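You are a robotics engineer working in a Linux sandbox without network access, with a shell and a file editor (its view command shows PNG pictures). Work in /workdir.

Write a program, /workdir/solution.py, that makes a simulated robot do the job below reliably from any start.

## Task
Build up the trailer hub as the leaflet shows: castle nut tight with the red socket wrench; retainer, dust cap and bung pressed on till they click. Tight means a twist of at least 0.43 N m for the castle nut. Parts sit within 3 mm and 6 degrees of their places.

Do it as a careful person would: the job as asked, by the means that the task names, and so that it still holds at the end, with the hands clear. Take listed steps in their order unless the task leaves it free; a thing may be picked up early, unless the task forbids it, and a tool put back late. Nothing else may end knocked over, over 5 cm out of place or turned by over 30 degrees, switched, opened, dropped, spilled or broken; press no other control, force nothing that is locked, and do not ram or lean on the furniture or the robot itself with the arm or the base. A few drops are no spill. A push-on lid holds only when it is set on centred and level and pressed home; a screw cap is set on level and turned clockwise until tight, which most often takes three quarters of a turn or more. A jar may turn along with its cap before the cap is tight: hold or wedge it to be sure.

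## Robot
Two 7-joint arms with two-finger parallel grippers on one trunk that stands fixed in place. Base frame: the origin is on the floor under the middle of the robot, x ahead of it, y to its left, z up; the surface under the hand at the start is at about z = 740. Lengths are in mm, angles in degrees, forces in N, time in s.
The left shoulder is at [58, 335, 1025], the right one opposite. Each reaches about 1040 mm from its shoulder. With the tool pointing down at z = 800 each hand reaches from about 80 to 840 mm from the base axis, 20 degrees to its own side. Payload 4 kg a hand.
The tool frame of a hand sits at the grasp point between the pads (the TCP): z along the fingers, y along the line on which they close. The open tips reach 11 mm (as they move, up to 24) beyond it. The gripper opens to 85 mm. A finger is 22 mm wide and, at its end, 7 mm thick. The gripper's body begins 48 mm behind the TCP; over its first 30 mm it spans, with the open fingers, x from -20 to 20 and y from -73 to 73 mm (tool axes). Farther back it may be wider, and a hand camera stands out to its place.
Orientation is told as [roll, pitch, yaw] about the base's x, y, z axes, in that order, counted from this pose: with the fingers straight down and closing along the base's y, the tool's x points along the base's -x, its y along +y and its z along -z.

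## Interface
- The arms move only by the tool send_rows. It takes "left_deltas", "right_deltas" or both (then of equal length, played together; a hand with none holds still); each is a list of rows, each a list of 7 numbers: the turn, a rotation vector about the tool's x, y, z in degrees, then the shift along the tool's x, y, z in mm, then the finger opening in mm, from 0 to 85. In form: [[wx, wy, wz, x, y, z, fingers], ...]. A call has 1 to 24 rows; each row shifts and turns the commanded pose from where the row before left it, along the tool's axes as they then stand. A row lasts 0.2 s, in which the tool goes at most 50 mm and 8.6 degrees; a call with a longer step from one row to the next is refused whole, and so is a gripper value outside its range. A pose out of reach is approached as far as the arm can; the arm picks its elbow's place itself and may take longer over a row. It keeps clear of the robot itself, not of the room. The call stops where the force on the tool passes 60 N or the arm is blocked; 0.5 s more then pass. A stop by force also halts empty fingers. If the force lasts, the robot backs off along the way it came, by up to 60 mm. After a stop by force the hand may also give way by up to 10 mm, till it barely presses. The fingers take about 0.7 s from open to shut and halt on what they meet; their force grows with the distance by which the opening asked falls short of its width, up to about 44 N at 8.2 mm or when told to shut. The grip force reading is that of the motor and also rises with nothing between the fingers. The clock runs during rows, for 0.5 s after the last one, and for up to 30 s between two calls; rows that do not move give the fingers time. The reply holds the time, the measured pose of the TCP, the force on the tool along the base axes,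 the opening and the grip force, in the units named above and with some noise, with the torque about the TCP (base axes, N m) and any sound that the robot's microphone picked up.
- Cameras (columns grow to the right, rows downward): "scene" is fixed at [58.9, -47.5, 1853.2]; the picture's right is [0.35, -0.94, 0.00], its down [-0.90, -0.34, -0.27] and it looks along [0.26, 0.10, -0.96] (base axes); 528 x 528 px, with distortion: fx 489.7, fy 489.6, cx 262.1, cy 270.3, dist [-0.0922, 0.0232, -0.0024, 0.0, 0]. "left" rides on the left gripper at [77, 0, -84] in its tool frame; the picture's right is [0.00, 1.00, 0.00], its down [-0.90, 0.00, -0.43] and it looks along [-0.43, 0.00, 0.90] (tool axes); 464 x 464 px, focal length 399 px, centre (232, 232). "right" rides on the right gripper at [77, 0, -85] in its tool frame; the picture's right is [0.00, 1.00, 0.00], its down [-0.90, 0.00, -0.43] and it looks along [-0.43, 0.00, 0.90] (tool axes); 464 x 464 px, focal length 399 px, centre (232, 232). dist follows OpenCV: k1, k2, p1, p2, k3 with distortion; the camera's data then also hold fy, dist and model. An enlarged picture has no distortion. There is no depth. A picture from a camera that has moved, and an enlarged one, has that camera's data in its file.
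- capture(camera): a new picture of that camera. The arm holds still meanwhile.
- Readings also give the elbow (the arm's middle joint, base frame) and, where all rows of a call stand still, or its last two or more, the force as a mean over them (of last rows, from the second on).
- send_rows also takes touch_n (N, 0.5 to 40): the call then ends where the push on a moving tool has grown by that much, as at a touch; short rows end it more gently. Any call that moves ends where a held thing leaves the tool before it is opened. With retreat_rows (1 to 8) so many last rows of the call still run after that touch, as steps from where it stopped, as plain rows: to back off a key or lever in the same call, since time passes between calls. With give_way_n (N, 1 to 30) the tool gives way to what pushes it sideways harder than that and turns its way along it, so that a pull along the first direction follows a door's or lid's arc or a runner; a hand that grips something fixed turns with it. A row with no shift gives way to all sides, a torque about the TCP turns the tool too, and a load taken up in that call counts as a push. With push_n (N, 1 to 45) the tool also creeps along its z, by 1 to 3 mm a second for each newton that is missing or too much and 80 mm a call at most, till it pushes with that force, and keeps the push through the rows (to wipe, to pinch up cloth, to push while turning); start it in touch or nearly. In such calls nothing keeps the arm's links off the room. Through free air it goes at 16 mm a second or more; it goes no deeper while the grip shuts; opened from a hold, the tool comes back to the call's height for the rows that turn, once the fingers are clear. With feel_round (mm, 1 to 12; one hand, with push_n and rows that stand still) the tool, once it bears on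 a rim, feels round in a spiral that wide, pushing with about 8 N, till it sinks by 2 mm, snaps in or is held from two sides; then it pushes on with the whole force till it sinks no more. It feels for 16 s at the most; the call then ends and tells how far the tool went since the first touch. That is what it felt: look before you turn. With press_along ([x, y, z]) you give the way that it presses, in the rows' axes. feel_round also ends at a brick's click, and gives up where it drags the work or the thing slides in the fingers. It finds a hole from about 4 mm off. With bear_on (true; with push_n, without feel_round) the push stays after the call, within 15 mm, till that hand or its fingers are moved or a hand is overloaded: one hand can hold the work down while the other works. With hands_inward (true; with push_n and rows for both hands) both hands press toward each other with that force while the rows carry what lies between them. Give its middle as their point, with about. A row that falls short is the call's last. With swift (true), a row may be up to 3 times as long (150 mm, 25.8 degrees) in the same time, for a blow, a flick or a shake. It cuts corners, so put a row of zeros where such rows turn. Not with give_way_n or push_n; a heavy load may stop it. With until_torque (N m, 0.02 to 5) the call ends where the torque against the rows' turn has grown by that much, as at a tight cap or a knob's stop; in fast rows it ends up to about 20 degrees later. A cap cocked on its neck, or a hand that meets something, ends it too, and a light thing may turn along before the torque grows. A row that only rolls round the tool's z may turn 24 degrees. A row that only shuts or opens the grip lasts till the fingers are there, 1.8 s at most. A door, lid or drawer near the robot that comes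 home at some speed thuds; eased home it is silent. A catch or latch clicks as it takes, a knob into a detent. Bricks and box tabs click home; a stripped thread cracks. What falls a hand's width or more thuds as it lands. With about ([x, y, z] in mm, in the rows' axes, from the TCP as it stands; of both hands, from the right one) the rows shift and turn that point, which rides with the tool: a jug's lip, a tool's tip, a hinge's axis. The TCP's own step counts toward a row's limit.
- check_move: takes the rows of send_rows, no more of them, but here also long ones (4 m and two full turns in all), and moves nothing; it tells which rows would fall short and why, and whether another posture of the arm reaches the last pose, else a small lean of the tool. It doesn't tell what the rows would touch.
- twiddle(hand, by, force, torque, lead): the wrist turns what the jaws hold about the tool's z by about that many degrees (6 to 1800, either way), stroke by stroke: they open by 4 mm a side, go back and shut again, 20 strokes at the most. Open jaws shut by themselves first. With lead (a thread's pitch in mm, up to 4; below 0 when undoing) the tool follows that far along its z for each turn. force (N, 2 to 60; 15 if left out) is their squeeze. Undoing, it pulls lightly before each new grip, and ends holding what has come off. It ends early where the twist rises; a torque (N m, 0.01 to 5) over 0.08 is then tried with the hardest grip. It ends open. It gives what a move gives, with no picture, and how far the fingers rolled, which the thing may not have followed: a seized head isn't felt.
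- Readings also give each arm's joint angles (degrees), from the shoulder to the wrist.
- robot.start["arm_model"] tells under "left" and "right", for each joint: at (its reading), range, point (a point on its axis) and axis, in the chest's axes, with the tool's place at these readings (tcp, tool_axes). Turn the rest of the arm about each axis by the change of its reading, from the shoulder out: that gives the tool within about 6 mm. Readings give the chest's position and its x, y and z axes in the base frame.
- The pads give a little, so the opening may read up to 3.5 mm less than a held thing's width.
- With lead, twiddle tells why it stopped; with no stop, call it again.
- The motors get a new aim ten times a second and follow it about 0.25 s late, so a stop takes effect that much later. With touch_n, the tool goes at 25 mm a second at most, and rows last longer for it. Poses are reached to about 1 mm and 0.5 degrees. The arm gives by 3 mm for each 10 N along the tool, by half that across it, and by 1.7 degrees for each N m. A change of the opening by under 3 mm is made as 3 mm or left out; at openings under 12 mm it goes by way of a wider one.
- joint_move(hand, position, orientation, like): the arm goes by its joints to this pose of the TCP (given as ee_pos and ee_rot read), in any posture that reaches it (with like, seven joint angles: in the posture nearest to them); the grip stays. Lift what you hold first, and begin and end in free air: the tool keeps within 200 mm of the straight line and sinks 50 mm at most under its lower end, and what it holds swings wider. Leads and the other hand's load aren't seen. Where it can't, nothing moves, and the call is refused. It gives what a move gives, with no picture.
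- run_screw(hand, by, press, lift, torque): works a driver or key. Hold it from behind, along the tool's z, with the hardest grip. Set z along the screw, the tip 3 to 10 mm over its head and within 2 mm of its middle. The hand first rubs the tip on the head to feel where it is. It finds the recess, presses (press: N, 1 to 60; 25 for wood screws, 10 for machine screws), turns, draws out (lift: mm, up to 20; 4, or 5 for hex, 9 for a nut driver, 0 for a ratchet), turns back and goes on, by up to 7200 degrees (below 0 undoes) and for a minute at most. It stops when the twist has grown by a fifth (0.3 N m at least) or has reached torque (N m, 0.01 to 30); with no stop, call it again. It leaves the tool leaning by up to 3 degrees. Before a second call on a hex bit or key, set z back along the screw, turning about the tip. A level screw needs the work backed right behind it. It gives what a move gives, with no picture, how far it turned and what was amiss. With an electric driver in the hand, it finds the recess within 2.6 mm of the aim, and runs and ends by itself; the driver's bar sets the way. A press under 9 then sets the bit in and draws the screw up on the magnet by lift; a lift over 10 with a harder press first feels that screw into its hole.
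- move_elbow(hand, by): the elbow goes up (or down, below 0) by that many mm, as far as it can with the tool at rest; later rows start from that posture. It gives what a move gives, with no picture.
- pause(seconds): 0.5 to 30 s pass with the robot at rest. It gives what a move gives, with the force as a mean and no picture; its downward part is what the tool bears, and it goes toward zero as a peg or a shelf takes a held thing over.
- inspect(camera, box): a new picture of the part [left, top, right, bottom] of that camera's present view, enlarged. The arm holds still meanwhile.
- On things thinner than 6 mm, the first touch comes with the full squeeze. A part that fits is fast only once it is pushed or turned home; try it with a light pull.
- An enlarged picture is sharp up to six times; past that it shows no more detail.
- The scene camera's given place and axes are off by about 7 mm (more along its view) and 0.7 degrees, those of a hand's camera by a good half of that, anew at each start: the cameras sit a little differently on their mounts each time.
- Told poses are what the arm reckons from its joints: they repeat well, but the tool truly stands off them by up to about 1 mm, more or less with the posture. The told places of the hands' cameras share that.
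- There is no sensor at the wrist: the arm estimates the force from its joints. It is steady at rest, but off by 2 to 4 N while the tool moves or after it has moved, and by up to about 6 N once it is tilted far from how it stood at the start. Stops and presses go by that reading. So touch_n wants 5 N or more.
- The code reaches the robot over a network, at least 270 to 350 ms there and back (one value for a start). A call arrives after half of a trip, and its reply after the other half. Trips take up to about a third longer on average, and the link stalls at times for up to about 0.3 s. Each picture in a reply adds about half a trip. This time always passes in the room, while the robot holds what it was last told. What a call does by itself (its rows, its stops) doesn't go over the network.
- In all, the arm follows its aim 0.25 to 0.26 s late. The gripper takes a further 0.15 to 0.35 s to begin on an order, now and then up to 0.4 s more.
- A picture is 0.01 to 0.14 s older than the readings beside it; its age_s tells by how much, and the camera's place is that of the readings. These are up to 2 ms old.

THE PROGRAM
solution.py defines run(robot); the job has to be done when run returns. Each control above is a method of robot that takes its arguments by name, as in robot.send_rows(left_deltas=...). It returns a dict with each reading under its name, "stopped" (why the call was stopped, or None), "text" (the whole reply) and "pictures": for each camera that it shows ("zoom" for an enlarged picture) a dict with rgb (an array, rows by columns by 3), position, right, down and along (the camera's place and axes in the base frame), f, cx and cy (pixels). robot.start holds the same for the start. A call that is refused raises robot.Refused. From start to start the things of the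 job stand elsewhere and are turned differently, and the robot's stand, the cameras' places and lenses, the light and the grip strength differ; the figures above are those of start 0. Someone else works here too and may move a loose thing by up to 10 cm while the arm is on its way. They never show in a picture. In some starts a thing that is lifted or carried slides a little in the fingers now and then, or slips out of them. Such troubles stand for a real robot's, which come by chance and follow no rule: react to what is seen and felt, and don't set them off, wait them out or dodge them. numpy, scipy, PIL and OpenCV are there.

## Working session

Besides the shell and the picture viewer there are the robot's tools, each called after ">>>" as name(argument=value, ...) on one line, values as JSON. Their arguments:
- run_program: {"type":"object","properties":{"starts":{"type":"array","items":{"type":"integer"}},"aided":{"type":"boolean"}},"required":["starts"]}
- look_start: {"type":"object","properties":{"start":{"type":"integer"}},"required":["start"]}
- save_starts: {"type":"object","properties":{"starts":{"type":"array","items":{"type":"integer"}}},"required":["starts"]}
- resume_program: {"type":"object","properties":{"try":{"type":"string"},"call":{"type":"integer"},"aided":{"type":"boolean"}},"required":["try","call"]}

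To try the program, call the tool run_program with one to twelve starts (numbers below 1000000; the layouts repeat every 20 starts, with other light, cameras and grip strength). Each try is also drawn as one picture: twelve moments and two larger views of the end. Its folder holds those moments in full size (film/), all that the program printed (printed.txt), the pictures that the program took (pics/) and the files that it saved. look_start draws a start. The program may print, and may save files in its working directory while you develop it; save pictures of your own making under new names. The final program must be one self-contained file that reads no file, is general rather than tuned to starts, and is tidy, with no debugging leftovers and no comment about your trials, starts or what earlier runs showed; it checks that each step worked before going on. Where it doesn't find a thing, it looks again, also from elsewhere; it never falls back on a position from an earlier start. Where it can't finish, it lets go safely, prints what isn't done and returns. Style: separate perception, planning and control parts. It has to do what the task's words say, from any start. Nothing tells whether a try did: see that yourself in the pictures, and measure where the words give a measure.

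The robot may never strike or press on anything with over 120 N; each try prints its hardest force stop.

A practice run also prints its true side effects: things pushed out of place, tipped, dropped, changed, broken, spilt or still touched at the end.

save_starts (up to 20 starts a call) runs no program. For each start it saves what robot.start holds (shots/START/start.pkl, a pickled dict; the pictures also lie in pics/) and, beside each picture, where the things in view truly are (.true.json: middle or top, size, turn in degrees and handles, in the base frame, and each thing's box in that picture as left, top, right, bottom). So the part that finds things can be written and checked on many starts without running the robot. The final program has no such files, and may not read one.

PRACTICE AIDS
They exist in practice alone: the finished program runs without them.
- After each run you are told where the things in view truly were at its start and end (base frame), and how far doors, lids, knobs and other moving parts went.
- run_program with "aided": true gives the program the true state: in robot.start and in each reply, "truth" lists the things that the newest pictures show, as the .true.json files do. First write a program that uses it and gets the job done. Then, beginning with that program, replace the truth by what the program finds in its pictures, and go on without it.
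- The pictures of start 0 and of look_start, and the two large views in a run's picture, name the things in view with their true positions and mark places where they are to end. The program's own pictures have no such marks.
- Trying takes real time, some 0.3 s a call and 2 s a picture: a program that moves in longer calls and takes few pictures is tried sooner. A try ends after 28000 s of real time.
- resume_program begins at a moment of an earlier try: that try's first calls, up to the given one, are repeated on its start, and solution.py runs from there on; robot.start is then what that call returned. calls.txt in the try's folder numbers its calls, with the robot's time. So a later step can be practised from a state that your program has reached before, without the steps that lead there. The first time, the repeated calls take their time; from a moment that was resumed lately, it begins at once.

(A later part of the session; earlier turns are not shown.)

View /tmp/h.png

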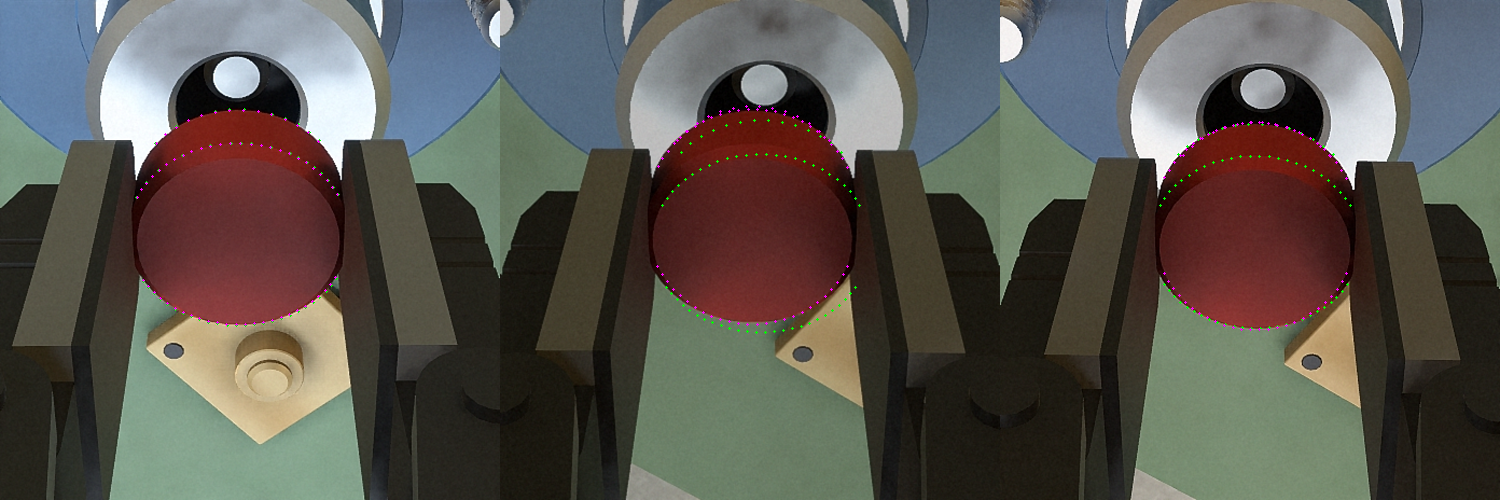

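```bash
cd /workdir; ls; wc -l src/* dev/*; cat src/a_head.py src/b_things.py
```

```text
__pycache__
dev
pics
runs
shots
solution.py
src
start0
   71 src/a_head.py
  154 src/b_things.py
  346 src/c_see.py
  179 src/d_plan.py
  202 src/e_control.py
  422 src/f_job.py
    5 dev/build.sh
   77 dev/collect.py
   46 dev/ctl.py
   79 dev/dbg.py
   98 dev/lib0.py
   25 dev/logs.py
   14 dev/mont.py
    9 dev/res.py
   16 dev/t_cal.py
   21 dev/t_close.py
   24 dev/t_dims.py
   16 dev/t_mat.py
   22 dev/t_spot.py
   44 dev/vis.py
    9 dev/x1.py
 1879 total
"""Build up a trailer hub on its spindle with a two-armed robot.

The file has five parts: the things of the job, perception, planning, control, and the job itself.
Lengths are in mm, angles in degrees, forces in N and twists in N m. Places are in the base frame.
"""
from copy import copy
from dataclasses import dataclass, field, replace
from functools import cached_property, partial

import cv2
import numpy as np
from scipy import ndimage
from scipy.optimize import least_squares
from scipy.spatial.transform import Rotation

TABLE_Z = 740.0
UP = np.array([0.0, 0.0, 1.0])


def vec(*values):
    return np.array(values, float)


def turn(rotation_vector):
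    return Rotation.from_rotvec(rotation_vector, degrees=True).as_matrix()


def turn_of(matrix):
    return Rotation.from_matrix(matrix).as_rotvec(degrees=True)


def heading(angle):
    """The level unit vector that points at this angle from the x axis."""
    return vec(np.cos(np.radians(angle)), np.sin(np.radians(angle)), 0)


def bearing_of(vector):
    return float(np.degrees(np.arctan2(vector[1], vector[0])))


def wrap(angle, period=360.0):
    return (angle + period / 2) % period - period / 2


def apart(a, b):
    """The distance of two places, seen from above."""
    return float(np.hypot(a[0] - b[0], a[1] - b[1]))


def at_height(place, z):
    return vec(place[0], place[1], z)


def unit(vectors):
    return vectors / np.linalg.norm(vectors, axis=-1, keepdims=True)


def angle_between(a, b):
    return float(np.degrees(np.arccos(np.clip(a @ b, -1, 1))))


def grid(*axes):
    """Every combination of the values along the given axes, one to a row."""
    return np.stack(np.meshgrid(*axes, indexing="ij"), -1).reshape(-1, len(axes)).astype(float)


def span(half, step):
    count = int(round(half / step))
    return np.arange(-count, count + 1) * step


# ======================================================================================
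# The things of the job
# ======================================================================================
# An outline lists points on a thing's edges, from the middle of its foot. A row holds the point,
# the edge's direction there and, where the edge is the side of a round rod, the rod's signed radius.

def ring(radius, z, centre=(0, 0), count=48, start=0.0, end=360.0):
    angles = np.radians(start + (end - start) * (np.arange(count) + 0.5) / count)
    cos, sin, zero = np.cos(angles), np.sin(angles), np.zeros(count)
    return np.stack([centre[0] + radius * cos, centre[1] + radius * sin, zero + z,
                     -sin, cos, zero, zero], 1)


def line(start, end, count, radius=0.0):
    points = np.linspace(start, end, count)
    along = np.tile(unit(points[-1] - points[0]), (count, 1))
    return np.column_stack([points, along, np.full(count, radius)])


def rod(start, end, count, radius):
    return np.vstack([line(start, end, count, radius), line(start, end, count, -radius)])


def around(outline, times):
    """The outline, repeated evenly about the upright axis."""
    turns = [turn(UP * 360 * i / times) for i in range(times)]
    return np.vstack([np.column_stack([outline[:, :3] @ t.T, outline[:, 3:6] @ t.T, outline[:, 6]])
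                      for t in turns])


def annulus(inner, outer, z):
    return np.vstack([ring(outer, z), ring(inner, z)])


@dataclass(frozen=True, eq=False)
class Kind:
    """What one thing looks like, and how it is held and fitted. Heights count from its foot."""
    name: str
    height: float
    bulk: tuple                   # (x, y, radius, height) of upright cylinders that enclose it
    outline: np.ndarray
    zones: tuple                  # (inner radius, outer radius, materials, share) as seen from above
    period: float = 0.0           # the turn after which it looks the same; 0 for a round thing
    stand: float = 0.0            # how far over the table it is laid out
    width: float = 0.0            # between the pads
    squeeze: float = 0.0          # the opening to ask for, to hold it
    tips: float = 0.0             # how low the finger tips reach when they hold it
    skew: float = 0.0             # its yaw less the hand's, when held
    foot: np.ndarray = field(default_factory=lambda: np.zeros((0, 7)))      # its lower edge
    held_outline: np.ndarray = None
    seat: float = 0.0             # the height of its place on the spindle, over the table
    entry: float = 0.0            # it is well onto the spindle once it is this low
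    press_opening: float = 19.0   # the opening at which the finger tips bear on its top
    press_lean: float = 0.0       # the lean at which the palm passes the spindle's tip meanwhile
    press_force: float = 46.0
    clicks: bool = False


SEAL = Kind(
    "grease seal", 8, ((0, 0, 25, 8),), annulus(17.06, 24.54, 8),
    ((0, 14, "table", 0.7), (18, 23.5, "brown", 0.8), (28, 33, "table", 0.6)),
    width=49, squeeze=38, tips=1.5, seat=50.5, entry=85, foot=ring(24.5, 0), press_opening=36, press_lean=35, press_force=25)
LARGE_BEARING = Kind(
    "large bearing", 15, ((0, 0, 22, 15),), annulus(13.32, 17.1, 15),
    ((0, 11.5, "table dark", 0.8), (14, 16.5, "steel wood", 0.8), (18, 21.5, "wood gold", 0.35),
     (27, 32, "table", 0.6)),
    width=42.8, tips=0.2, seat=58.5, entry=85, foot=ring(22, 2), press_opening=28)
HUB = Kind(
    "hub casting", 70,
    ((0, 0, 29, 70), (0, 0, 66, 33), (51, 0, 7, 61), (-51, 0, 7, 61), (0, 51, 7, 61), (0, -51, 7, 61)),
    np.vstack([annulus(23.44, 27.9, 70), around(ring(4.9, 60.3, (50.85, 0), 16), 4)]),
    ((22, 42, "blue", 0.7), (90, 100, "table", 0.4)),
    period=90, width=56.4, tips=45, skew=45, seat=50, entry=60, press_opening=44, press_force=15)
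SMALL_BEARING = Kind(
    "small bearing", 15, ((0, 0, 20, 15),), annulus(11.24, 18.63, 15),
    ((0, 9, "table", 0.8), (12, 14, "steel", 0.8), (14, 17.5, "steel", 0.9), (22, 26, "table", 0.75)),
    width=38.8, tips=8, seat=101, entry=120, foot=ring(20, 11))
WASHER = Kind(
    "spindle washer", 4, ((0, 0, 17, 4),), annulus(9.16, 16.27, 4),
    ((10, 15.5, "steel", 0.8), (19, 26, "wood", 0.8)),
    stand=18, width=31.9, tips=0.7, seat=116, entry=128, foot=ring(17, 0.7), press_force=15)
NUT = Kind(
    "castle nut", 14, ((0, 0, 14, 14),),
    around(np.vstack([line((12.0, -4.5, 14), (12.0, 4.5, 14), 9), ring(8.15, 14, (0, 0), 5, -12, 12)]), 6),
    ((8.5, 12, "gold", 0.7), (17, 22, "table", 0.75)),
    period=60, width=24, tips=6, skew=30, seat=119.5, entry=132.5,
    foot=around(line((12, -6, 0), (12, 6, 0), 12), 6))
WRENCH = Kind(
    "red socket wrench", 78,
    ((0, 0, 18, 78),) + tuple((x, 0, 9, 76) for x in (-52, -38, -24, 24, 38, 52)),
    np.vstack([ring(11.12, 78), around(rod((16, 0, 68), (56, 0, 68), 14, 6.92), 2)]),
    ((0, 9, "steel wood dark table", 0.8), (14, 28, "red", 0.16), (40, 56, "red", 0.07)),
    period=180, width=35.5, tips=18, skew=206, seat=120, entry=128,
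    held_outline=np.vstack([rod((18, 0, 68.7), (52, 0, 68.7), 20, 6.95), line((0, 0, 42), (0, 0, 60), 8, 11),
                            ring(17.7, 35.4, (0, 0), 20, -80, 10), ring(17.7, 2.8, (0, 0), 20, -80, 20)]))
RETAINER = Kind(
    "nut retainer", 12, ((0, 0, 17.5, 12),), annulus(5.32, 16.88, 12),
    ((6.5, 16, "dark", 0.85), (20, 25, "table", 0.75)),
    width=33.3, tips=2, seat=125, entry=134, foot=ring(16.9, 0), press_opening=14, clicks=True)
CAP = Kind(
    "dust cap", 38, ((0, 0, 25, 38),), np.vstack([ring(19.63, 38), ring(8.89, 37)]),
    ((0, 6.5, "table dark black blue", 0.8), (9.5, 12, "steel", 0.85), (12, 18.5, "steel", 0.9),
     (21, 25, "steel dark", 0.2), (32, 38, "table", 0.5)),
    width=43.7, tips=14, seat=116, entry=122, foot=ring(24.5, 4), clicks=True)
BUNG = Kind(
    "rubber bung", 14, ((0, 0, 13, 14),), ring(12.97, 13.5, count=72),
    ((0, 11.5, "red", 0.95), (17, 22, "table", 0.85)),
    width=25.5, squeeze=21.5, tips=7.5, seat=149, entry=157, foot=ring(13, 6), press_opening=0, clicks=True)
SPINDLE = Kind(
    "spindle", 143,
    ((0, 0, 13, 143), (0, 0, 23, 58), (0, 0, 72, 10))
    + tuple((x, y, 29, 18) for x in (-50, 50) for y in (-50, 50)),
    around(np.vstack([ring(9.4, 11.2, (54, 54), 24), line((70, -62, 10), (70, 62, 10), 12)]), 4),
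    ((28, 62, "dark black", 0.8), (102, 112, "table", 0.5)), period=90)
SPINDLE_TIP = ring(3.5, SPINDLE.height, count=24)
STAND_RADIUS = 43
THREAD_PITCH = 2.0

PARTS = (SEAL, LARGE_BEARING, HUB, SMALL_BEARING, WASHER, NUT, RETAINER, CAP, BUNG)
LOOSE = PARTS + (WRENCH,)


@dataclass(frozen=True)
class Thing:
    """A thing as it was seen: the middle of its foot, its axes, and how well it matched (0 to 1)."""
    kind: Kind
    pos: np.ndarray
    rot: np.ndarray = field(default_factory=lambda: np.eye(3))
    match: float = 0.0

    @property
    def yaw(self):
        return bearing_of(self.rot[:, 0])

    @property
    def axis(self):
        return self.rot[:, 2]

    @property
    def top(self):
        return self.pos + self.axis * self.kind.height

    def moved(self, shift=(0, 0, 0), rotation=(0, 0, 0), about=None):
        """Turned about a point (its top, if none is given) and shifted, along the frame's axes."""
        about, rot = self.top if about is None else about, turn(rotation)
        return replace(self, pos=about + rot @ (self.pos - about) + shift, rot=rot @ self.rot)

    def seen_from(self, pose):
        return replace(self, pos=(self.pos - pose.pos) @ pose.rot, rot=pose.rot.T @ self.rot)

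    def carried_by(self, pose):
        return replace(self, pos=pose.pos + pose.rot @ self.pos, rot=pose.rot @ self.rot)
```

```bash
cd /workdir; cat src/c_see.py
```

```text
# ======================================================================================
# Perception
# ======================================================================================

# Colours as (log red/green, log blue/green, log green), counted from the table's colour.
SWATCHES = {
    "table": ((0, 0, 0.15), (0, 0, -0.25), (-0.02, 0, -0.65), (0, 0.06, -1.0)),
    "steel": ((0.14, 0.22, 0.65), (0.14, 0.22, 0.3), (0.15, 0.2, 0), (0.24, 0.14, 0), (0.24, 0.14, 0.4)),
    "dark": ((0.13, 0.24, -0.3), (0.13, 0.24, -0.85), (0.18, 0.16, -0.7)),
    "black": ((0.1, 0.2, -1.6), (0.2, 0.05, -1.4), (0.15, 0.2, -2.3)),
    "brown": ((0.45, 0.05, -0.4), (0.5, 0.05, -0.8), (0.65, 0.05, -0.7)),
    "red": ((1.17, 0.1, -0.5), (1.17, 0.1, -1.2)),
    "blue": ((-0.05, 0.43, -0.1), (-0.08, 0.45, -0.6), (-0.08, 0.45, -1.2)),
    "wood": ((0.28, -0.06, 0.35), (0.3, -0.08, 0)),
    "gold": ((0.2, -0.3, 0.55), (0.35, -0.6, 0.3), (0.45, -0.7, -0.3), (0.25, -0.5, -0.9)),
}
COLOUR_WEIGHTS = vec(1, 1, 0.25)
TABLE_HUE = vec(-0.16, -0.21)
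WORK_AREA = (vec(150, -660), vec(950, 660))
GOOD_MATCH = 0.6


class View:
    """One picture with its camera; `correction` shifts and turns the camera along its own axes."""

    def __init__(self, picture, correction=np.zeros(6)):
        self.rgb = np.asarray(picture["rgb"])
        self.focal = picture["f"]
        self.centre = vec(picture["cx"], picture["cy"]) - 0.5
        self.told_pos = np.asarray(picture["position"], float)
        self.told_rot = np.stack([picture["right"], picture["down"], picture["along"]], 1)
        self.correct(correction)

    def correct(self, correction):
        self.pos = self.told_pos + self.told_rot @ correction[:3]
        self.rot = self.told_rot @ turn(correction[3:])

    def seen_from(self, pose):
        """This view, with its camera given in the frame of a hand."""
        view = copy(self)
        view.pos, view.rot = (self.pos - pose.pos) @ pose.rot, pose.rot.T @ self.rot
        return view

    def project(self, points):
        local = (points - self.pos) @ self.rot
        return self.centre + self.focal * local[..., :2] / np.maximum(local[..., 2:], 1.0)

    def pixels_per_mm(self, point):
        return self.focal / max((point - self.pos) @ self.rot[:, 2], 1.0)

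    def shows(self, pixels, margin=3):
        size = vec(*self.rgb.shape[1::-1])
        return np.all((pixels >= margin) & (pixels <= size - 1 - margin), axis=-1)

    def from_above(self, image, z, step):
        """`image` laid onto the level z over the work area: rows along x, columns along y."""
        low, high = WORK_AREA
        camera = np.array([[self.focal, 0, self.centre[0]], [0, self.focal, self.centre[1]], [0, 0, 1]])
        plane = np.stack([vec(0, step, 0), vec(step, 0, 0), vec(*low, z) - self.pos], 1)
        size = tuple(int(n) for n in (high - low)[::-1] / step)
        return cv2.warpPerspective(image, camera @ self.rot.T @ plane, size,
                                   flags=cv2.INTER_LINEAR | cv2.WARP_INVERSE_MAP)

    @cached_property
    def logs(self):
        return cv2.GaussianBlur(np.log(self.rgb.astype(np.float32) + 8), (0, 0), 0.7)

    @cached_property
    def materials(self):
        """For each material a mask of the pixels whose colour is nearest to it."""
        red, green, blue = cv2.split(self.logs)
        colours = np.dstack([red - green, blue - green, green])
        sample, hue = colours[::4, ::4].reshape(-1, 3), TABLE_HUE
        brightness = np.median(sample[:, 2])
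        for width in (0.18, 0.12, 0.08, 0.06):
            near = sample[np.linalg.norm(sample[:, :2] - hue, axis=1) < width]
            if len(near) > 100:
                hue, brightness = np.median(near[:, :2], axis=0), np.median(near[:, 2])
        colours = ((colours - vec(*hue, brightness)) * COLOUR_WEIGHTS).astype(np.float32)
        misfits = [np.min([np.square(colours - np.float32(COLOUR_WEIGHTS * swatch)) @ np.ones(3, np.float32)
                           for swatch in swatches], axis=0) for swatches in SWATCHES.values()]
        nearest = np.argmin(misfits, axis=0)
        return {name: (nearest == i).astype(np.float32) for i, name in enumerate(SWATCHES)}

    @cached_property
    def shades(self):
        """The picture on a scale on which grain is about as strong in the dark as in the light."""
        return cv2.GaussianBlur(np.sqrt(self.rgb.astype(np.float32) + 4), (0, 0), 0.8)

    def gradients(self, blur):
        image = cv2.GaussianBlur(self.shades, (0, 0), blur) if blur else self.shades
        return [cv2.Sobel(image, cv2.CV_32F, dx, 1 - dx, scale=1 / 8) for dx in (1, 0)]

    @cached_property
    def grain(self):
        """The slope that noise alone gives."""
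        across, down = self.gradients(0)
        return max(float(np.percentile(np.sqrt((across ** 2 + down ** 2).sum(2)), 35)), 0.01)

    def edge_field(self, blur):
        """Edge directions as doubled angles, near unit length at a clear edge."""
        across, down = self.gradients(blur)
        xx, yy, xy = (across * across).sum(2), (down * down).sum(2), (across * down).sum(2)
        return np.dstack([xx - yy, 2 * xy]) / (xx + yy + (4 * self.grain) ** 2)[..., None]

    @cached_property
    def fine_edges(self):
        return self.edge_field(0)

    def agreement(self, edges, pixels, normals):
        """How well the edges at these pixels lie across the normals, from -1 to 1."""
        last = np.array(edges.shape[1::-1]) - 1
        column, row = np.moveaxis(np.clip(np.rint(pixels).astype(int), 0, last), -1, 0)
        x, y = normals.T
        return (edges[row, column] * np.stack([x * x - y * y, 2 * x * y], 1)).sum(-1) * self.shows(pixels)


def trace(view, outline, thing):
    """An outline's points and directions in the base frame, for a thing as `view` sees it."""
    points = thing.pos + outline[:, :3] @ thing.rot.T
    along = outline[:, 3:6] @ thing.rot.T
    return points + outline[:, 6:] * unit(np.cross(along, points - view.pos)), along


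def normals_in(view, points, along):
    return unit(view.project(points + 0.1 * along) - view.project(points))[:, ::-1] * (1, -1)


def search(view, outline, guess, step, shifts, rotations=((0, 0, 0),), about=None):
    """The best of the given shifts and turns of `guess`, judged by the edges under its outline."""
    edges = view.edge_field(max(0.0, 0.5 * step * view.pixels_per_mm(guess.top) - 0.5))
    best = replace(guess, match=-1.0)
    for rotation in rotations:
        turned = guess.moved(rotation=rotation, about=about)
        points, along = trace(view, outline, turned)
        pixels = view.project(points + shifts[:, None])
        scores = view.agreement(edges, pixels, normals_in(view, points, along)).mean(1)
        if scores.max() > best.match:
            best = replace(turned.moved(shifts[scores.argmax()]), match=float(scores.max()))
    return best


def nearest_edges(view, outline, thing, reach):
    """For each point of the outline: the nearest clear edge across it, its normal, and whether one is there."""
    points, along = trace(view, outline, thing)
    pixels, normals = view.project(points), normals_in(view, points, along)
    offsets = span(reach + 1, 0.25)
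    probes = (pixels[:, None] + normals[:, None] * offsets[:, None]).astype(np.float32)
    profiles = cv2.remap(view.shades, probes[..., 0], probes[..., 1], cv2.INTER_CUBIC)
    slopes = np.linalg.norm(profiles[:, 4:] - profiles[:, :-4], axis=2)
    peaks = slopes * (slopes >= ndimage.maximum_filter1d(slopes, 5, axis=1))
    peaks[:, [0, -1]] = 0
    offsets = offsets[2:-2]
    choice = (np.sqrt(peaks) * np.exp(-(offsets / reach) ** 2)).argmax(1)
    targets = pixels + normals * offsets[choice, None]
    return targets, normals, (peaks.max(1) > 0) & (view.agreement(view.fine_edges, targets, normals) > 0.4)


def misfit(view, outline, thing, edges):
    targets, normals, found = edges
    return ((view.project(trace(view, outline, thing)[0]) - targets) * normals).sum(1)[found]


def match_of(view, outline, thing):
    """The share of the outline that lies on edges of the picture."""
    slack = max(0.8, 0.3 * view.pixels_per_mm(thing.top))
    errors = misfit(view, outline, thing, nearest_edges(view, outline, thing, 2 * slack))
    return float((np.abs(errors) < slack).sum() / len(outline))


def refine(view, outline, guess, free):
    """Fit an outline to the picture. `free` names what may change: shifts xyz, turns XYZ."""
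    chosen = ["xyzXYZ".index(letter) for letter in free]

    def changed(thing, values):
        change = np.zeros(6)
        change[chosen] = values
        return thing.moved(change[:3], change[3:])

    thing, scale = guess, view.pixels_per_mm(guess.top)
    for reach in (1.2, 0.8, 0.6, 0.5):
        edges = nearest_edges(view, outline, thing, max(1.5, reach * scale))
        if edges[2].sum() < 0.2 * len(outline):
            return replace(thing, match=0.0)
        solved = least_squares(lambda v: np.r_[misfit(view, outline, changed(thing, v), edges), 0.1 * v],
                               np.zeros(len(chosen)), loss="cauchy", f_scale=max(0.5, 0.12 * scale))
        thing = changed(thing, solved.x)
    return replace(thing, match=match_of(view, outline, thing))


def level_shifts(half, step):
    return grid(span(half, step), span(half, step), [0])


def locate(view, guess, half):
    """Fit a thing that stands upright within `half` of the guess."""
    kind = guess.kind
    size = np.hypot(*kind.outline[:, :2].T).max()
    coarse = 2.5 if size > 30 else 1.0
    yaws = span(kind.period / 2, np.degrees(1.3 * coarse / size))
    thing = search(view, kind.outline, guess, coarse, level_shifts(half, coarse), np.outer(yaws, UP))
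    if size > 30:
        thing = search(view, kind.outline, thing, 0.75, level_shifts(3, 0.75), np.outer(span(3, 1), UP))
    return refine(view, kind.outline, thing, "xyZ" if kind.period else "xy")


def colour_peaks(view, kind, foot_z, count=3):
    """The places whose colours look most like the kind, with a score from 0 to 1."""
    step = 1.5 if kind.zones[-1][1] < 45 else 3.0
    z = foot_z + kind.outline[0, 2]
    score = 1.0
    for inner, outer, materials, share in kind.zones:
        mask = sum(view.materials[name] for name in materials.split())
        radii = np.hypot(*np.meshgrid(span(outer, step), span(outer, step)))
        kernel = ((radii >= inner) & (radii <= outer)).astype(np.float32)
        covered = cv2.filter2D(view.from_above(mask, z, step), -1, kernel / kernel.sum())
        score = score * np.clip(2 * covered / share - 1, 0, 1)
    score = cv2.GaussianBlur(score, (0, 0), 1.0)
    peaks = []
    for _ in range(count):
        _, value, _, (column, row) = cv2.minMaxLoc(score)
        if value < 0.2:
            break
        plateau = ndimage.label(score > 0.9 * value)[0]
        middle = ndimage.center_of_mass(plateau == plateau[row, column])
        peaks.append((vec(*(WORK_AREA[0] + step * vec(*middle)), foot_z), value))
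        cv2.circle(score, (column, row), int(kind.zones[-1][1] / step), 0, -1)
    return peaks


def spot(view, kinds):
    """Everything in a wide view that looks like one of the kinds, best first."""
    things = []
    for kind in kinds:
        for pos, colour in colour_peaks(view, kind, TABLE_Z + kind.stand):
            thing = locate(view, Thing(kind, pos), 20 if kind.period >= 90 else 4)
            things.append(replace(thing, match=np.sqrt(thing.match) * colour))
    return sorted(things, key=lambda thing: -thing.match)


def outline_in_hand(hold, opening):
    """The edges of a held thing that the hand's camera sees clear of the pads."""
    kind = hold.kind
    if kind.held_outline is not None:
        return kind.held_outline
    ahead = (kind.foot[:, :2] @ hold.rot[0, :2]) > 0.6 * np.hypot(*kind.foot[:, :2].T)
    outline = np.vstack([kind.outline, kind.foot[ahead]])
    if kind.squeeze:
        squash = min(1.0, opening / kind.width)
        outline = outline * (1, squash, 1, 1, squash, 1, 1)
    along, across = (outline[:, :2] @ hold.rot[:2, :2].T).T
    return outline[(np.abs(across) < opening / 2 - 1.2) | (along > 20)]


def locate_held(view, guess, opening):
    """Fit a held thing in the hand's frame. It may have slid along the pads or swung between them."""
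    kind, outline = guess.kind, outline_in_hand(guess, opening)
    pads = guess.pos + guess.axis * min(kind.tips + 8, kind.height)
    spins = span(15, 3) if kind.period else [0]
    free = "xyzZ" if kind.period else "xyz"
    steady = search(view, outline, guess, 0.75, grid(span(3, 0.75), span(1.5, 0.75), span(3, 0.75)),
                    grid([0], [0], spins))
    steady = refine(view, outline, steady, free)
    swung = search(view, outline, guess, 1.0, grid(span(8, 1), [0], span(12, 1.5) + 3),
                   grid([0], span(24, 3), spins[::2]), pads)
    swung = max((refine(view, outline, start, free + "Y") for start in (steady, swung)),
                key=lambda thing: thing.match)
    dbg('   held', steady.pos - guess.pos, round(steady.match, 2), 'swung', swung.pos - guess.pos, round(swung.match, 2), 'ang', round(angle_between(swung.axis, guess.axis), 1))
    if swung.match > steady.match + 0.1 or (swung.match >= steady.match - 0.02
                                            and angle_between(swung.axis, steady.axis) > 4):
        return swung
    return steady


def locate_on_spindle(view, kind, axis):
    """Fit a part that is on the spindle, at its place or anywhere above it."""
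    guess = Thing(kind, at_height(axis, TABLE_Z + kind.seat))
    heights = np.arange(-3, SPINDLE.height + 14 - kind.seat, 0.6)
    yaws = span(kind.period / 2, 1.5 if kind is HUB else 4)
    thing = search(view, kind.outline, guess, 0.5, grid([-0.5, 0, 0.5], [-0.5, 0, 0.5], heights),
                   np.outer(yaws, UP))
    thing = refine(view, kind.outline, thing, "xyzZ" if kind.period else "xyz")
    sight = unit(thing.top - view.pos)
    along = (axis[:2] - thing.pos[:2]) @ sight[:2] / (sight[:2] @ sight[:2])
    dbg('   on spindle', kind.name, thing.pos - guess.pos, round(thing.match, 2), 'along', round(along, 1), 'tilt', round(angle_between(refine(view, kind.outline, thing, "xyzXY").axis, UP), 1))
    return thing.moved(sight * np.clip(along, -3, 3))


def locate_tip(view, spindle, half):
    tip = search(view, SPINDLE_TIP, spindle, 0.3, level_shifts(half, 0.3))
    return refine(view, SPINDLE_TIP, tip, "xy")


def calibrate(plates, tips, spindle):
    """A hand camera's correction and the spindle's place, from its plate and tip seen from all sides."""
    def placed(values):
        for view in plates + tips:
            view.correct(values[:6])
        return spindle.moved((*values[6:8], 0), UP * values[8])

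    def solve(values, fits):
        edges = [(view, outline, nearest_edges(view, outline, fit, 1.5)) for view, outline, fit in fits]

        def errors(trial):
            thing = placed(trial)
            return np.concatenate([misfit(view, outline, thing, found) / view.pixels_per_mm(thing.pos)
                                   for view, outline, found in edges]
                                  + [trial[:6] * (0.03, 0.03, 0.03, 1, 1, 1)])

        return least_squares(errors, values, loss="soft_l1", f_scale=0.4).x

    fits = []
    for view in plates:
        fit = search(view, SPINDLE.outline, spindle, 2.0, grid(span(20, 2), span(20, 2), span(12, 4)),
                     np.outer(span(3, 1.5), UP))
        fit = search(view, SPINDLE.outline, fit, 0.7, grid(span(3, 0.7), span(3, 0.7), span(4, 1)))
        fits.append((view, SPINDLE.outline, refine(view, SPINDLE.outline, fit, "xyzXYZ")))
    values = solve(np.zeros(9), fits)
    for _ in range(2):
        thing = placed(values)
        fits = ([(view, SPINDLE.outline, refine(view, SPINDLE.outline, thing, "xyz")) for view in plates]
                + [(view, SPINDLE_TIP, locate_tip(view, thing, 2.4)) for view in tips])
        values = solve(values, [entry for entry in fits if entry[2].match > 0.5])
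    thing = placed(values)
    dbg('   calib', values, [round(f.match, 2) for _, _, f in fits], [locate_tip(v, thing, 2.4).pos[:2] - thing.pos[:2] for v in tips])
    return values[:6], replace(thing, match=float(np.mean([fit.match for _, _, fit in fits])))


def leaflet_foot(views, behind_x):
    """The two ends of the line on which the leaflet stands, or None."""
    step = 4.0
    table, light = (np.max([view.from_above(view.materials[name], TABLE_Z, step) for view in views], axis=0)
                    > 0.5 for name in ("table", "steel"))
    sheet = (light & ~table).astype(np.uint8)
    sheet[:max(0, int((behind_x - WORK_AREA[0][0]) / step))] = 0
    sheet = cv2.morphologyEx(sheet, cv2.MORPH_CLOSE, np.ones((3, 3), np.uint8))
    contours = cv2.findContours(sheet, cv2.RETR_EXTERNAL, cv2.CHAIN_APPROX_SIMPLE)[0]
    largest = max(contours, key=cv2.contourArea, default=None)
    if largest is None or cv2.contourArea(largest) * step ** 2 < 15000:
        return None
    corners = WORK_AREA[0] + step * cv2.approxPolyDP(cv2.convexHull(largest), 3, True)[:, 0, ::-1]
    edges = [(a, b) for a, b in zip(corners, np.roll(corners, 1, axis=0))
             if a[0] + b[0] < 2 * corners[:, 0].mean()]
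    return max(edges, key=lambda edge: abs(edge[0][1] - edge[1][1]), default=None)
```

```bash
cd /workdir; cat src/d_plan.py src/e_control.py
```

```text
# ======================================================================================
# Planning
# ======================================================================================

HAND_DOWN = np.diag([-1.0, 1.0, -1.0])
TRAVEL_Z = 960.0
WRIST_TO_TCP = 309.5
UPPER_ARM = 420.8
ROLL_RANGE = (18.0, 332.0)
PALM_DEPTH = 46.0
FINGER_ROOM = 20.0


@dataclass(frozen=True)
class Pose:
    """A hand's pose: the yaw counts on through full turns, the lean is a turn about the hand's axes."""
    pos: np.ndarray
    yaw: float
    lean: np.ndarray = field(default_factory=lambda: np.zeros(3))

    @property
    def rot(self):
        return turn(UP * self.yaw) @ HAND_DOWN @ turn(self.lean)

    def shifted(self, shift):
        return replace(self, pos=self.pos + shift)

    def at(self, z):
        return replace(self, pos=at_height(self.pos, z))

    def leaned(self, angle):
        return replace(self, lean=vec(0, angle, 0))

    def towards(self, other, share):
        return Pose(self.pos + share * (other.pos - self.pos), self.yaw + share * (other.yaw - self.yaw),
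                    self.lean + share * (other.lean - self.lean))


@dataclass(frozen=True)
class Reach:
    """Where one arm works at ease. A roll is the wrist's turn, from one end of its range."""
    sign: int

    @property
    def shoulder(self):
        return vec(58, 335 * self.sign, 1025)

    def azimuth(self, place):
        return bearing_of(place[:2] - self.shoulder[:2])

    def pose(self, pos, roll):
        return Pose(np.asarray(pos, float), self.azimuth(pos) + self.sign * roll)

    def roll(self, pose):
        return self.sign * (pose.yaw - self.azimuth(pose.pos))

    def yaws(self, place, yaw, period):
        """The yaws within the wrist's range that equal `yaw` up to the period."""
        choices = yaw % period + period * np.arange(-720 // period, 720 // period)
        rolls = self.sign * (choices - self.azimuth(place))
        return choices[(rolls >= ROLL_RANGE[0]) & (rolls <= ROLL_RANGE[1])]

    def nearest_yaw(self, place, yaw, period, roll=180.0):
        wanted = self.pose(place, roll).yaw
        return float(min(self.yaws(place, yaw, period), key=lambda choice: abs(choice - wanted)))

    def allows(self, pose):
        """The arm is neither stretched nor folded, and the elbow stays ahead of the shoulder."""
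        wrist = pose.pos - WRIST_TO_TCP * pose.rot[:, 2] - self.shoulder
        return 266 <= np.linalg.norm(wrist) <= 722 and np.linalg.norm(wrist - UPPER_ARM * UP) >= 350

    def eased(self, pose, most=28.0):
        """The pose with the least change of lean that the arm allows, or None."""
        for change in sorted(span(most, 1.0), key=abs):
            if self.allows(pose.leaned(pose.lean[1] + change)):
                return pose.leaned(pose.lean[1] + change)
        return None

    def swing(self, start, end, share):
        """A pose on the way from start to end, along an arc about the shoulder."""
        azimuth, radius = (1 - share) * self.polar(start.pos) + share * self.polar(end.pos)
        between = start.towards(end, share)
        return replace(between, pos=at_height(self.shoulder + radius * heading(azimuth), between.pos[2]))

    def polar(self, place):
        return vec(self.azimuth(place), apart(place, self.shoulder))

    @property
    def wound_up(self):
        """The roll from which the wrist can turn farthest clockwise."""
        return ROLL_RANGE[self.sign > 0]

    @property
    def rest(self):
        return self.pose(vec(430, 560 * self.sign, 1050), 180)

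    def lookouts(self, round_number):
        """Poses from which the hand's camera covers this arm's half of the table; each round has others."""
        shift = (0, 70, -60)[round_number % 3]
        places = ((450, 390, 1060, 0), (600, 390, 1100, 25.5), (600, 130, 1100, 25.5), (450, 130, 1060, 0))
        return [Pose(vec(x + abs(shift) / 2, self.sign * (y + shift), z), self.sign * 180.0).leaned(lean)
                for x, y, z, lean in places]


def finger_reach(opening):
    """How far the finger tips stand out beyond the TCP; they move on an arc as they close."""
    return 11 + (np.sqrt(57.15 ** 2 - (opening / 2 - 4.9) ** 2) - 43) * 13 / 13.9


def cylinders_of(thing):
    """Rows of x, y, top z and radius."""
    bulk = np.array(thing.kind.bulk, float)
    return np.column_stack([thing.pos + bulk[:, [0, 1, 3]] @ turn(UP * thing.yaw).T, bulk[:, 2]])


def leaflet_cylinders(foot):
    """The leaflet as a sheet that leans back from its foot line."""
    start, end = (at_height(corner, TABLE_Z) for corner in sorted(foot, key=lambda corner: corner[1]))
    slope = UP + 0.45 * unit(np.cross(end - start, UP))
    points = np.linspace(start, end, 30)[:, None] + np.linspace(5, 265, 14)[:, None] * slope
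    return np.column_stack([points.reshape(-1, 3), np.full(30 * 14, 8.0)])


def clearance(pose, opening, cylinders):
    """The least gap between the open hand and the cylinders."""
    half = opening / 2
    boxes = np.array([(-12, 12, half + 14, finger_reach(opening) + 3), (-17, 17, half + 30, -18),
                      (-21, 21, max(65, half + 35), -45), (-56, 100, 25, -80), (-42, 42, 42, -92),
                      (30, 82, 52, -126)])
    back, front, side, bottom = boxes.T[:, :, None]
    x, y, z = ((cylinders[:, :3] - pose.pos) @ pose.rot).T
    beside = np.hypot(np.maximum(np.maximum(back - x, x - front), 0), np.maximum(np.abs(y) - side, 0))
    return float(np.maximum(beside - cylinders[:, 3], z - bottom).min())


def grasp_pose(thing, yaw, lean):
    """The pose in which the finger tips close on the thing at the height that suits it."""
    kind = thing.kind
    pose = Pose(thing.pos, yaw).leaned(lean)
    tips = thing.pos + UP * (kind.tips + 11 * abs(np.sin(np.radians(lean))))
    return replace(pose, pos=tips - finger_reach(kind.width) * pose.rot[:, 2])


def grasp_choices(reach, thing, cylinders):
    """The grasps that an arm can make, as (merit, pose): roomy, upright and at ease is best."""
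    kind = thing.kind
    period = kind.period or 10
    wanted = thing.yaw - kind.skew if kind.period else reach.pose(thing.pos, 180).yaw
    choices = []
    for yaw in reach.yaws(thing.pos, wanted, period):
        poses = (grasp_pose(thing, yaw, lean) for lean in sorted(span(18, 1.0), key=abs))
        pose = next((pose for pose in poses if reach.allows(pose)), None)
        if pose is None or reach.eased(pose.at(TRAVEL_Z)) is None:
            continue
        gap = clearance(pose, kind.width + FINGER_ROOM, cylinders)
        merit = (min(gap, 25) + 3 * min(gap - 6, 0) - 1.2 * abs(pose.lean[1])
                 - 0.02 * abs(reach.roll(pose) - 180) - 0.02 * abs(apart(thing.pos, reach.shoulder) - 480))
        choices.append((merit, pose))
    return choices


def pressing_pose(reach, kind, top):
    """The pose in which the lowest line of the finger tips runs through the middle of a part's top."""
    pose = reach.pose(top, 180).leaned(kind.press_lean)
    tips = vec(-11 * np.sign(kind.press_lean), 0, finger_reach(kind.press_opening))
    return pose.shifted(-pose.rot @ tips)


def carrying_pose(hold, foot, yaw):
    """The pose in which a held thing stands upright with its foot at the given place."""
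    pose = Pose(foot, yaw).leaned(np.degrees(np.arctan2(hold.axis[0], -hold.axis[2])))
    return replace(pose, pos=foot - pose.rot @ hold.pos)


def skew_of(hold):
    """A held thing's yaw less the hand's."""
    return hold.carried_by(carrying_pose(hold, np.zeros(3), 0.0)).yaw


# ======================================================================================
# Control
# ======================================================================================

class Trouble(Exception):
    """A step can't be done."""


class Slipped(Trouble):
    """The held thing has left the fingers."""


class Arm:
    """One arm with its gripper and camera. `pose` is where it is, `aim` where it was last sent."""

    def __init__(self, robot, side):
        self.robot, self.side = robot, side
        self.reach = Reach(1 if side == "left" else -1)
        self.correction = np.zeros(6)
        self.asked_opening = 85.0
        self.clicked = False
        self.carrying = False
        self.read(robot.start)
        self.aim = self.pose
        self.mount = View(robot.start["pictures"][side]).seen_from(self.pose)

    # ---- readings and pictures

    def read(self, reply):
        def reading(name):
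            return np.asarray(reply[f"{self.side}_{name}"], float)

        self.joints, self.force = reading("joint angles"), reading("contact_force")
        self.twist, self.opening = float(reading("moment")[2]), float(reading("opening"))
        self.clicked |= any(line.startswith("heard") and ("snap" in line or "click" in line)
                            for line in reply.get("text", "").splitlines())
        pos, turned = reading("ee_pos"), Rotation.from_euler("xyz", reading("ee_rot"), degrees=True)
        rough_yaw = self.reach.pose(pos, 175 - self.joints[6]).yaw
        yaw = rough_yaw + wrap(2 * np.degrees(np.arctan2(*turned.as_quat()[2:])) - rough_yaw)
        self.pose = Pose(pos, yaw, turn_of(Pose(pos, yaw).rot.T @ turned.as_matrix() @ HAND_DOWN))

    def look(self):
        return View(self.robot.capture(camera=self.side)["pictures"][self.side], self.correction)

    def look_at(self, point, radius):
        """An enlarged picture of what lies within the radius of a point."""
        local = (point - self.pose.pos) @ self.pose.rot
        size = self.mount.rgb.shape[0]
        half = min((radius + 7) * self.mount.pixels_per_mm(local), size / 2)
        middle = np.clip(self.mount.project(local), half, size - half)
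        box = [int(round(value)) for value in (*(middle - half), *(middle + half))]
        return View(self.robot.inspect(camera=self.side, box=box)["pictures"]["zoom"], self.correction)

    # ---- plain moves

    def take_reply(self, reply):
        """Note a reply. Tells whether the call was stopped."""
        self.read(reply)
        stopped = reply.get("stopped")
        if stopped:
            self.aim = self.pose
            dbg('   stop', self.pose.pos, self.force, stopped[:90]) if 'as much as was asked' not in stopped else None
        if stopped and self.carrying and "left the tool" in stopped:
            raise Slipped("it slipped from the fingers")
        return bool(stopped)

    def send(self, rows, **options):
        rows = [[float(value) for value in (*row, self.asked_opening)] for row in rows]
        return self.take_reply(self.robot.send_rows(**{f"{self.side}_deltas": rows}, **options))

    def follow(self, path, step=45.0, turn_step=8.0, **options):
        """Go along path(0..1) in rows no longer than the steps. Tells whether it was stopped."""
        samples = [path(share) for share in np.linspace(0, 1, 9)]
        longest = max(max(np.linalg.norm(b.pos - a.pos) / step,
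                          np.linalg.norm(turn_of(a.rot.T @ b.rot)) / turn_step)
                      for a, b in zip(samples, samples[1:]))
        poses = [path(share) for share in np.linspace(0, 1, max(1, int(np.ceil(8 * longest))) + 1)]
        rows = [(*turn_of(a.rot.T @ b.rot), *((b.pos - a.pos) @ a.rot)) for a, b in zip(poses, poses[1:])]
        for first in range(0, len(rows), 24):
            self.aim = poses[min(first + 24, len(rows))]
            if self.send(rows[first:first + 24], **options):
                return True
        return False

    def move(self, target, **options):
        return self.follow(partial(self.aim.towards, target), **options)

    def feel_to(self, target, touch=8.0, step=4.0):
        """Move gently till the hand touches something. Tells whether it did."""
        return self.move(target, step=step, touch_n=touch)

    def settle(self, target, within=0.35):
        """Trim away what is left between the hand and a target close by, in free air."""
        for _ in range(6):
            self.aim = self.pose
            square = np.linalg.norm(turn_of(self.pose.rot.T @ target.rot)) < 0.6
            error = target.pos - self.pose.pos
            if square and np.linalg.norm(error * (1, 1, 0.6)) < within:
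                break
            gain = 0.65 if np.linalg.norm(error) < 2 else 1.0
            self.move(replace(self.pose if square else target, pos=self.pose.pos + gain * error))
        self.aim = replace(self.pose, pos=target.pos)

    def set_fingers(self, opening):
        self.asked_opening = opening
        self.send([np.zeros(6)])

    def rise(self, z=TRAVEL_Z, step=30.0):
        """Go straight up to at least this height, leaning only as far as the reach asks for."""
        for _ in range(3):
            if self.pose.pos[2] > z - 4:
                return
            target = self.aim.at(z)
            self.move(self.reach.eased(target) or target, step=step)
            self.aim = self.pose

    def travel(self, target):
        """Go over everything on the table to a pose that lies at least as high as TRAVEL_Z."""
        self.rise(min(target.pos[2], TRAVEL_Z + 30))
        for _ in range(3):
            self.follow(partial(self.reach.swing, self.pose, target))
            missed = np.linalg.norm(self.pose.pos - target.pos) > 10 or abs(self.pose.yaw - target.yaw) > 5
            if not missed and abs(self.joints[2]) < 75:
                return
            dbg('   posture', self.pose.pos, target.pos, self.joints)
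            self.straighten()
        if missed:
            raise Trouble(f"the {self.side} arm doesn't get to {np.round(target.pos)}")

    def straighten(self):
        """Bring the elbow back over the line from shoulder to hand."""
        azimuth = self.reach.azimuth(self.pose.pos)
        roll = float(np.clip(self.reach.roll(self.pose), *ROLL_RANGE))
        pose = self.reach.pose(at_height(self.reach.shoulder + 470 * heading(azimuth), 1080), roll)
        try:
            self.take_reply(self.robot.joint_move(
                hand=self.side, position=pose.pos.tolist(), orientation=[0.0, 0.0, float(wrap(pose.yaw))],
                like=[-self.reach.sign * azimuth, 25.0, 0.0, 70.0, 0.0, 85.0, 180 - roll]))
        except self.robot.Refused:
            pass
        self.aim = self.pose

    def park(self):
        if np.linalg.norm(self.pose.pos - self.reach.rest.pos) > 15:
            self.travel(self.reach.rest)

    # ---- moves in contact

    def feel_for_hole(self, width, push=10.0):
        """Feel round on a rim till the held thing sinks in."""
        self.send([np.zeros(6)] * 4, push_n=push, feel_round=width, press_along=(-UP @ self.pose.rot).tolist())
        self.aim = self.pose

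    def press(self, force, until_click=False):
        """Push straight down from a touch, giving way sideways, till nothing yields any more at this force.

        Gives the height of the hand under the load, and comes back off it.
        """
        start, idle = self.aim, self.force
        self.clicked = False
        for _ in range(30):
            before, load = self.pose.pos[2], self.force - idle
            sideways = np.clip(0.35 * load[:2], -2, 2)
            deeper = np.clip((force - load[2]) / 1.4, 0.5, 5)
            stopped = self.move(self.aim.shifted((*sideways, -deeper)))
            dbg('     press', self.pose.pos, self.force, self.opening, self.clicked) if VERBOSE else None
            at_rest = self.force[2] - idle[2] > force - 2 and before - self.pose.pos[2] < 0.3
            if stopped or at_rest or (until_click and self.clicked) or start.pos[2] - self.pose.pos[2] > 35:
                break
        lowest = self.pose.pos[2]
        dbg('   pressed', self.pose.pos, self.force, self.opening, self.clicked)
        self.move(start.shifted(5 * UP), step=10.0)
        self.aim = self.pose
        return lowest

    def turn_about(self, axis, angle, pitch=0.0, **options):
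        """Turn the hand about the upright line through a place, following a thread of this pitch."""
        start = self.aim

        def path(share):
            offset = turn(UP * angle * share) @ (start.pos - axis) + UP * pitch * angle * share / 360
            return replace(start, pos=axis + offset, yaw=start.yaw + angle * share)

        return self.follow(path, **options)

    def clockwise_room(self):
        """How far the wrist can still turn clockwise."""
        return self.aim.yaw - min(self.reach.pose(self.aim.pos, roll).yaw for roll in ROLL_RANGE)

    def steady_twist(self):
        self.send([np.zeros(6)] * 4)
        return self.twist

    def twiddle(self, angle):
        """Turn a nut lightly clockwise in the fingers, stroke by stroke. Tells whether it met resistance."""
        reply = self.robot.twiddle(hand=self.side, by=float(angle), force=15.0, torque=0.08, lead=THREAD_PITCH)
        self.read(reply)
        self.aim, self.asked_opening = self.pose, min(85.0, self.opening)
        dbg('   twiddle', self.pose.pos, self.pose.lean, self.joints[6], {k: v for k, v in reply.items() if not k.startswith(('left', 'right', 'chest', 'text', 'pictures', 'truth'))})
        return bool(reply.get("stopped"))
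```

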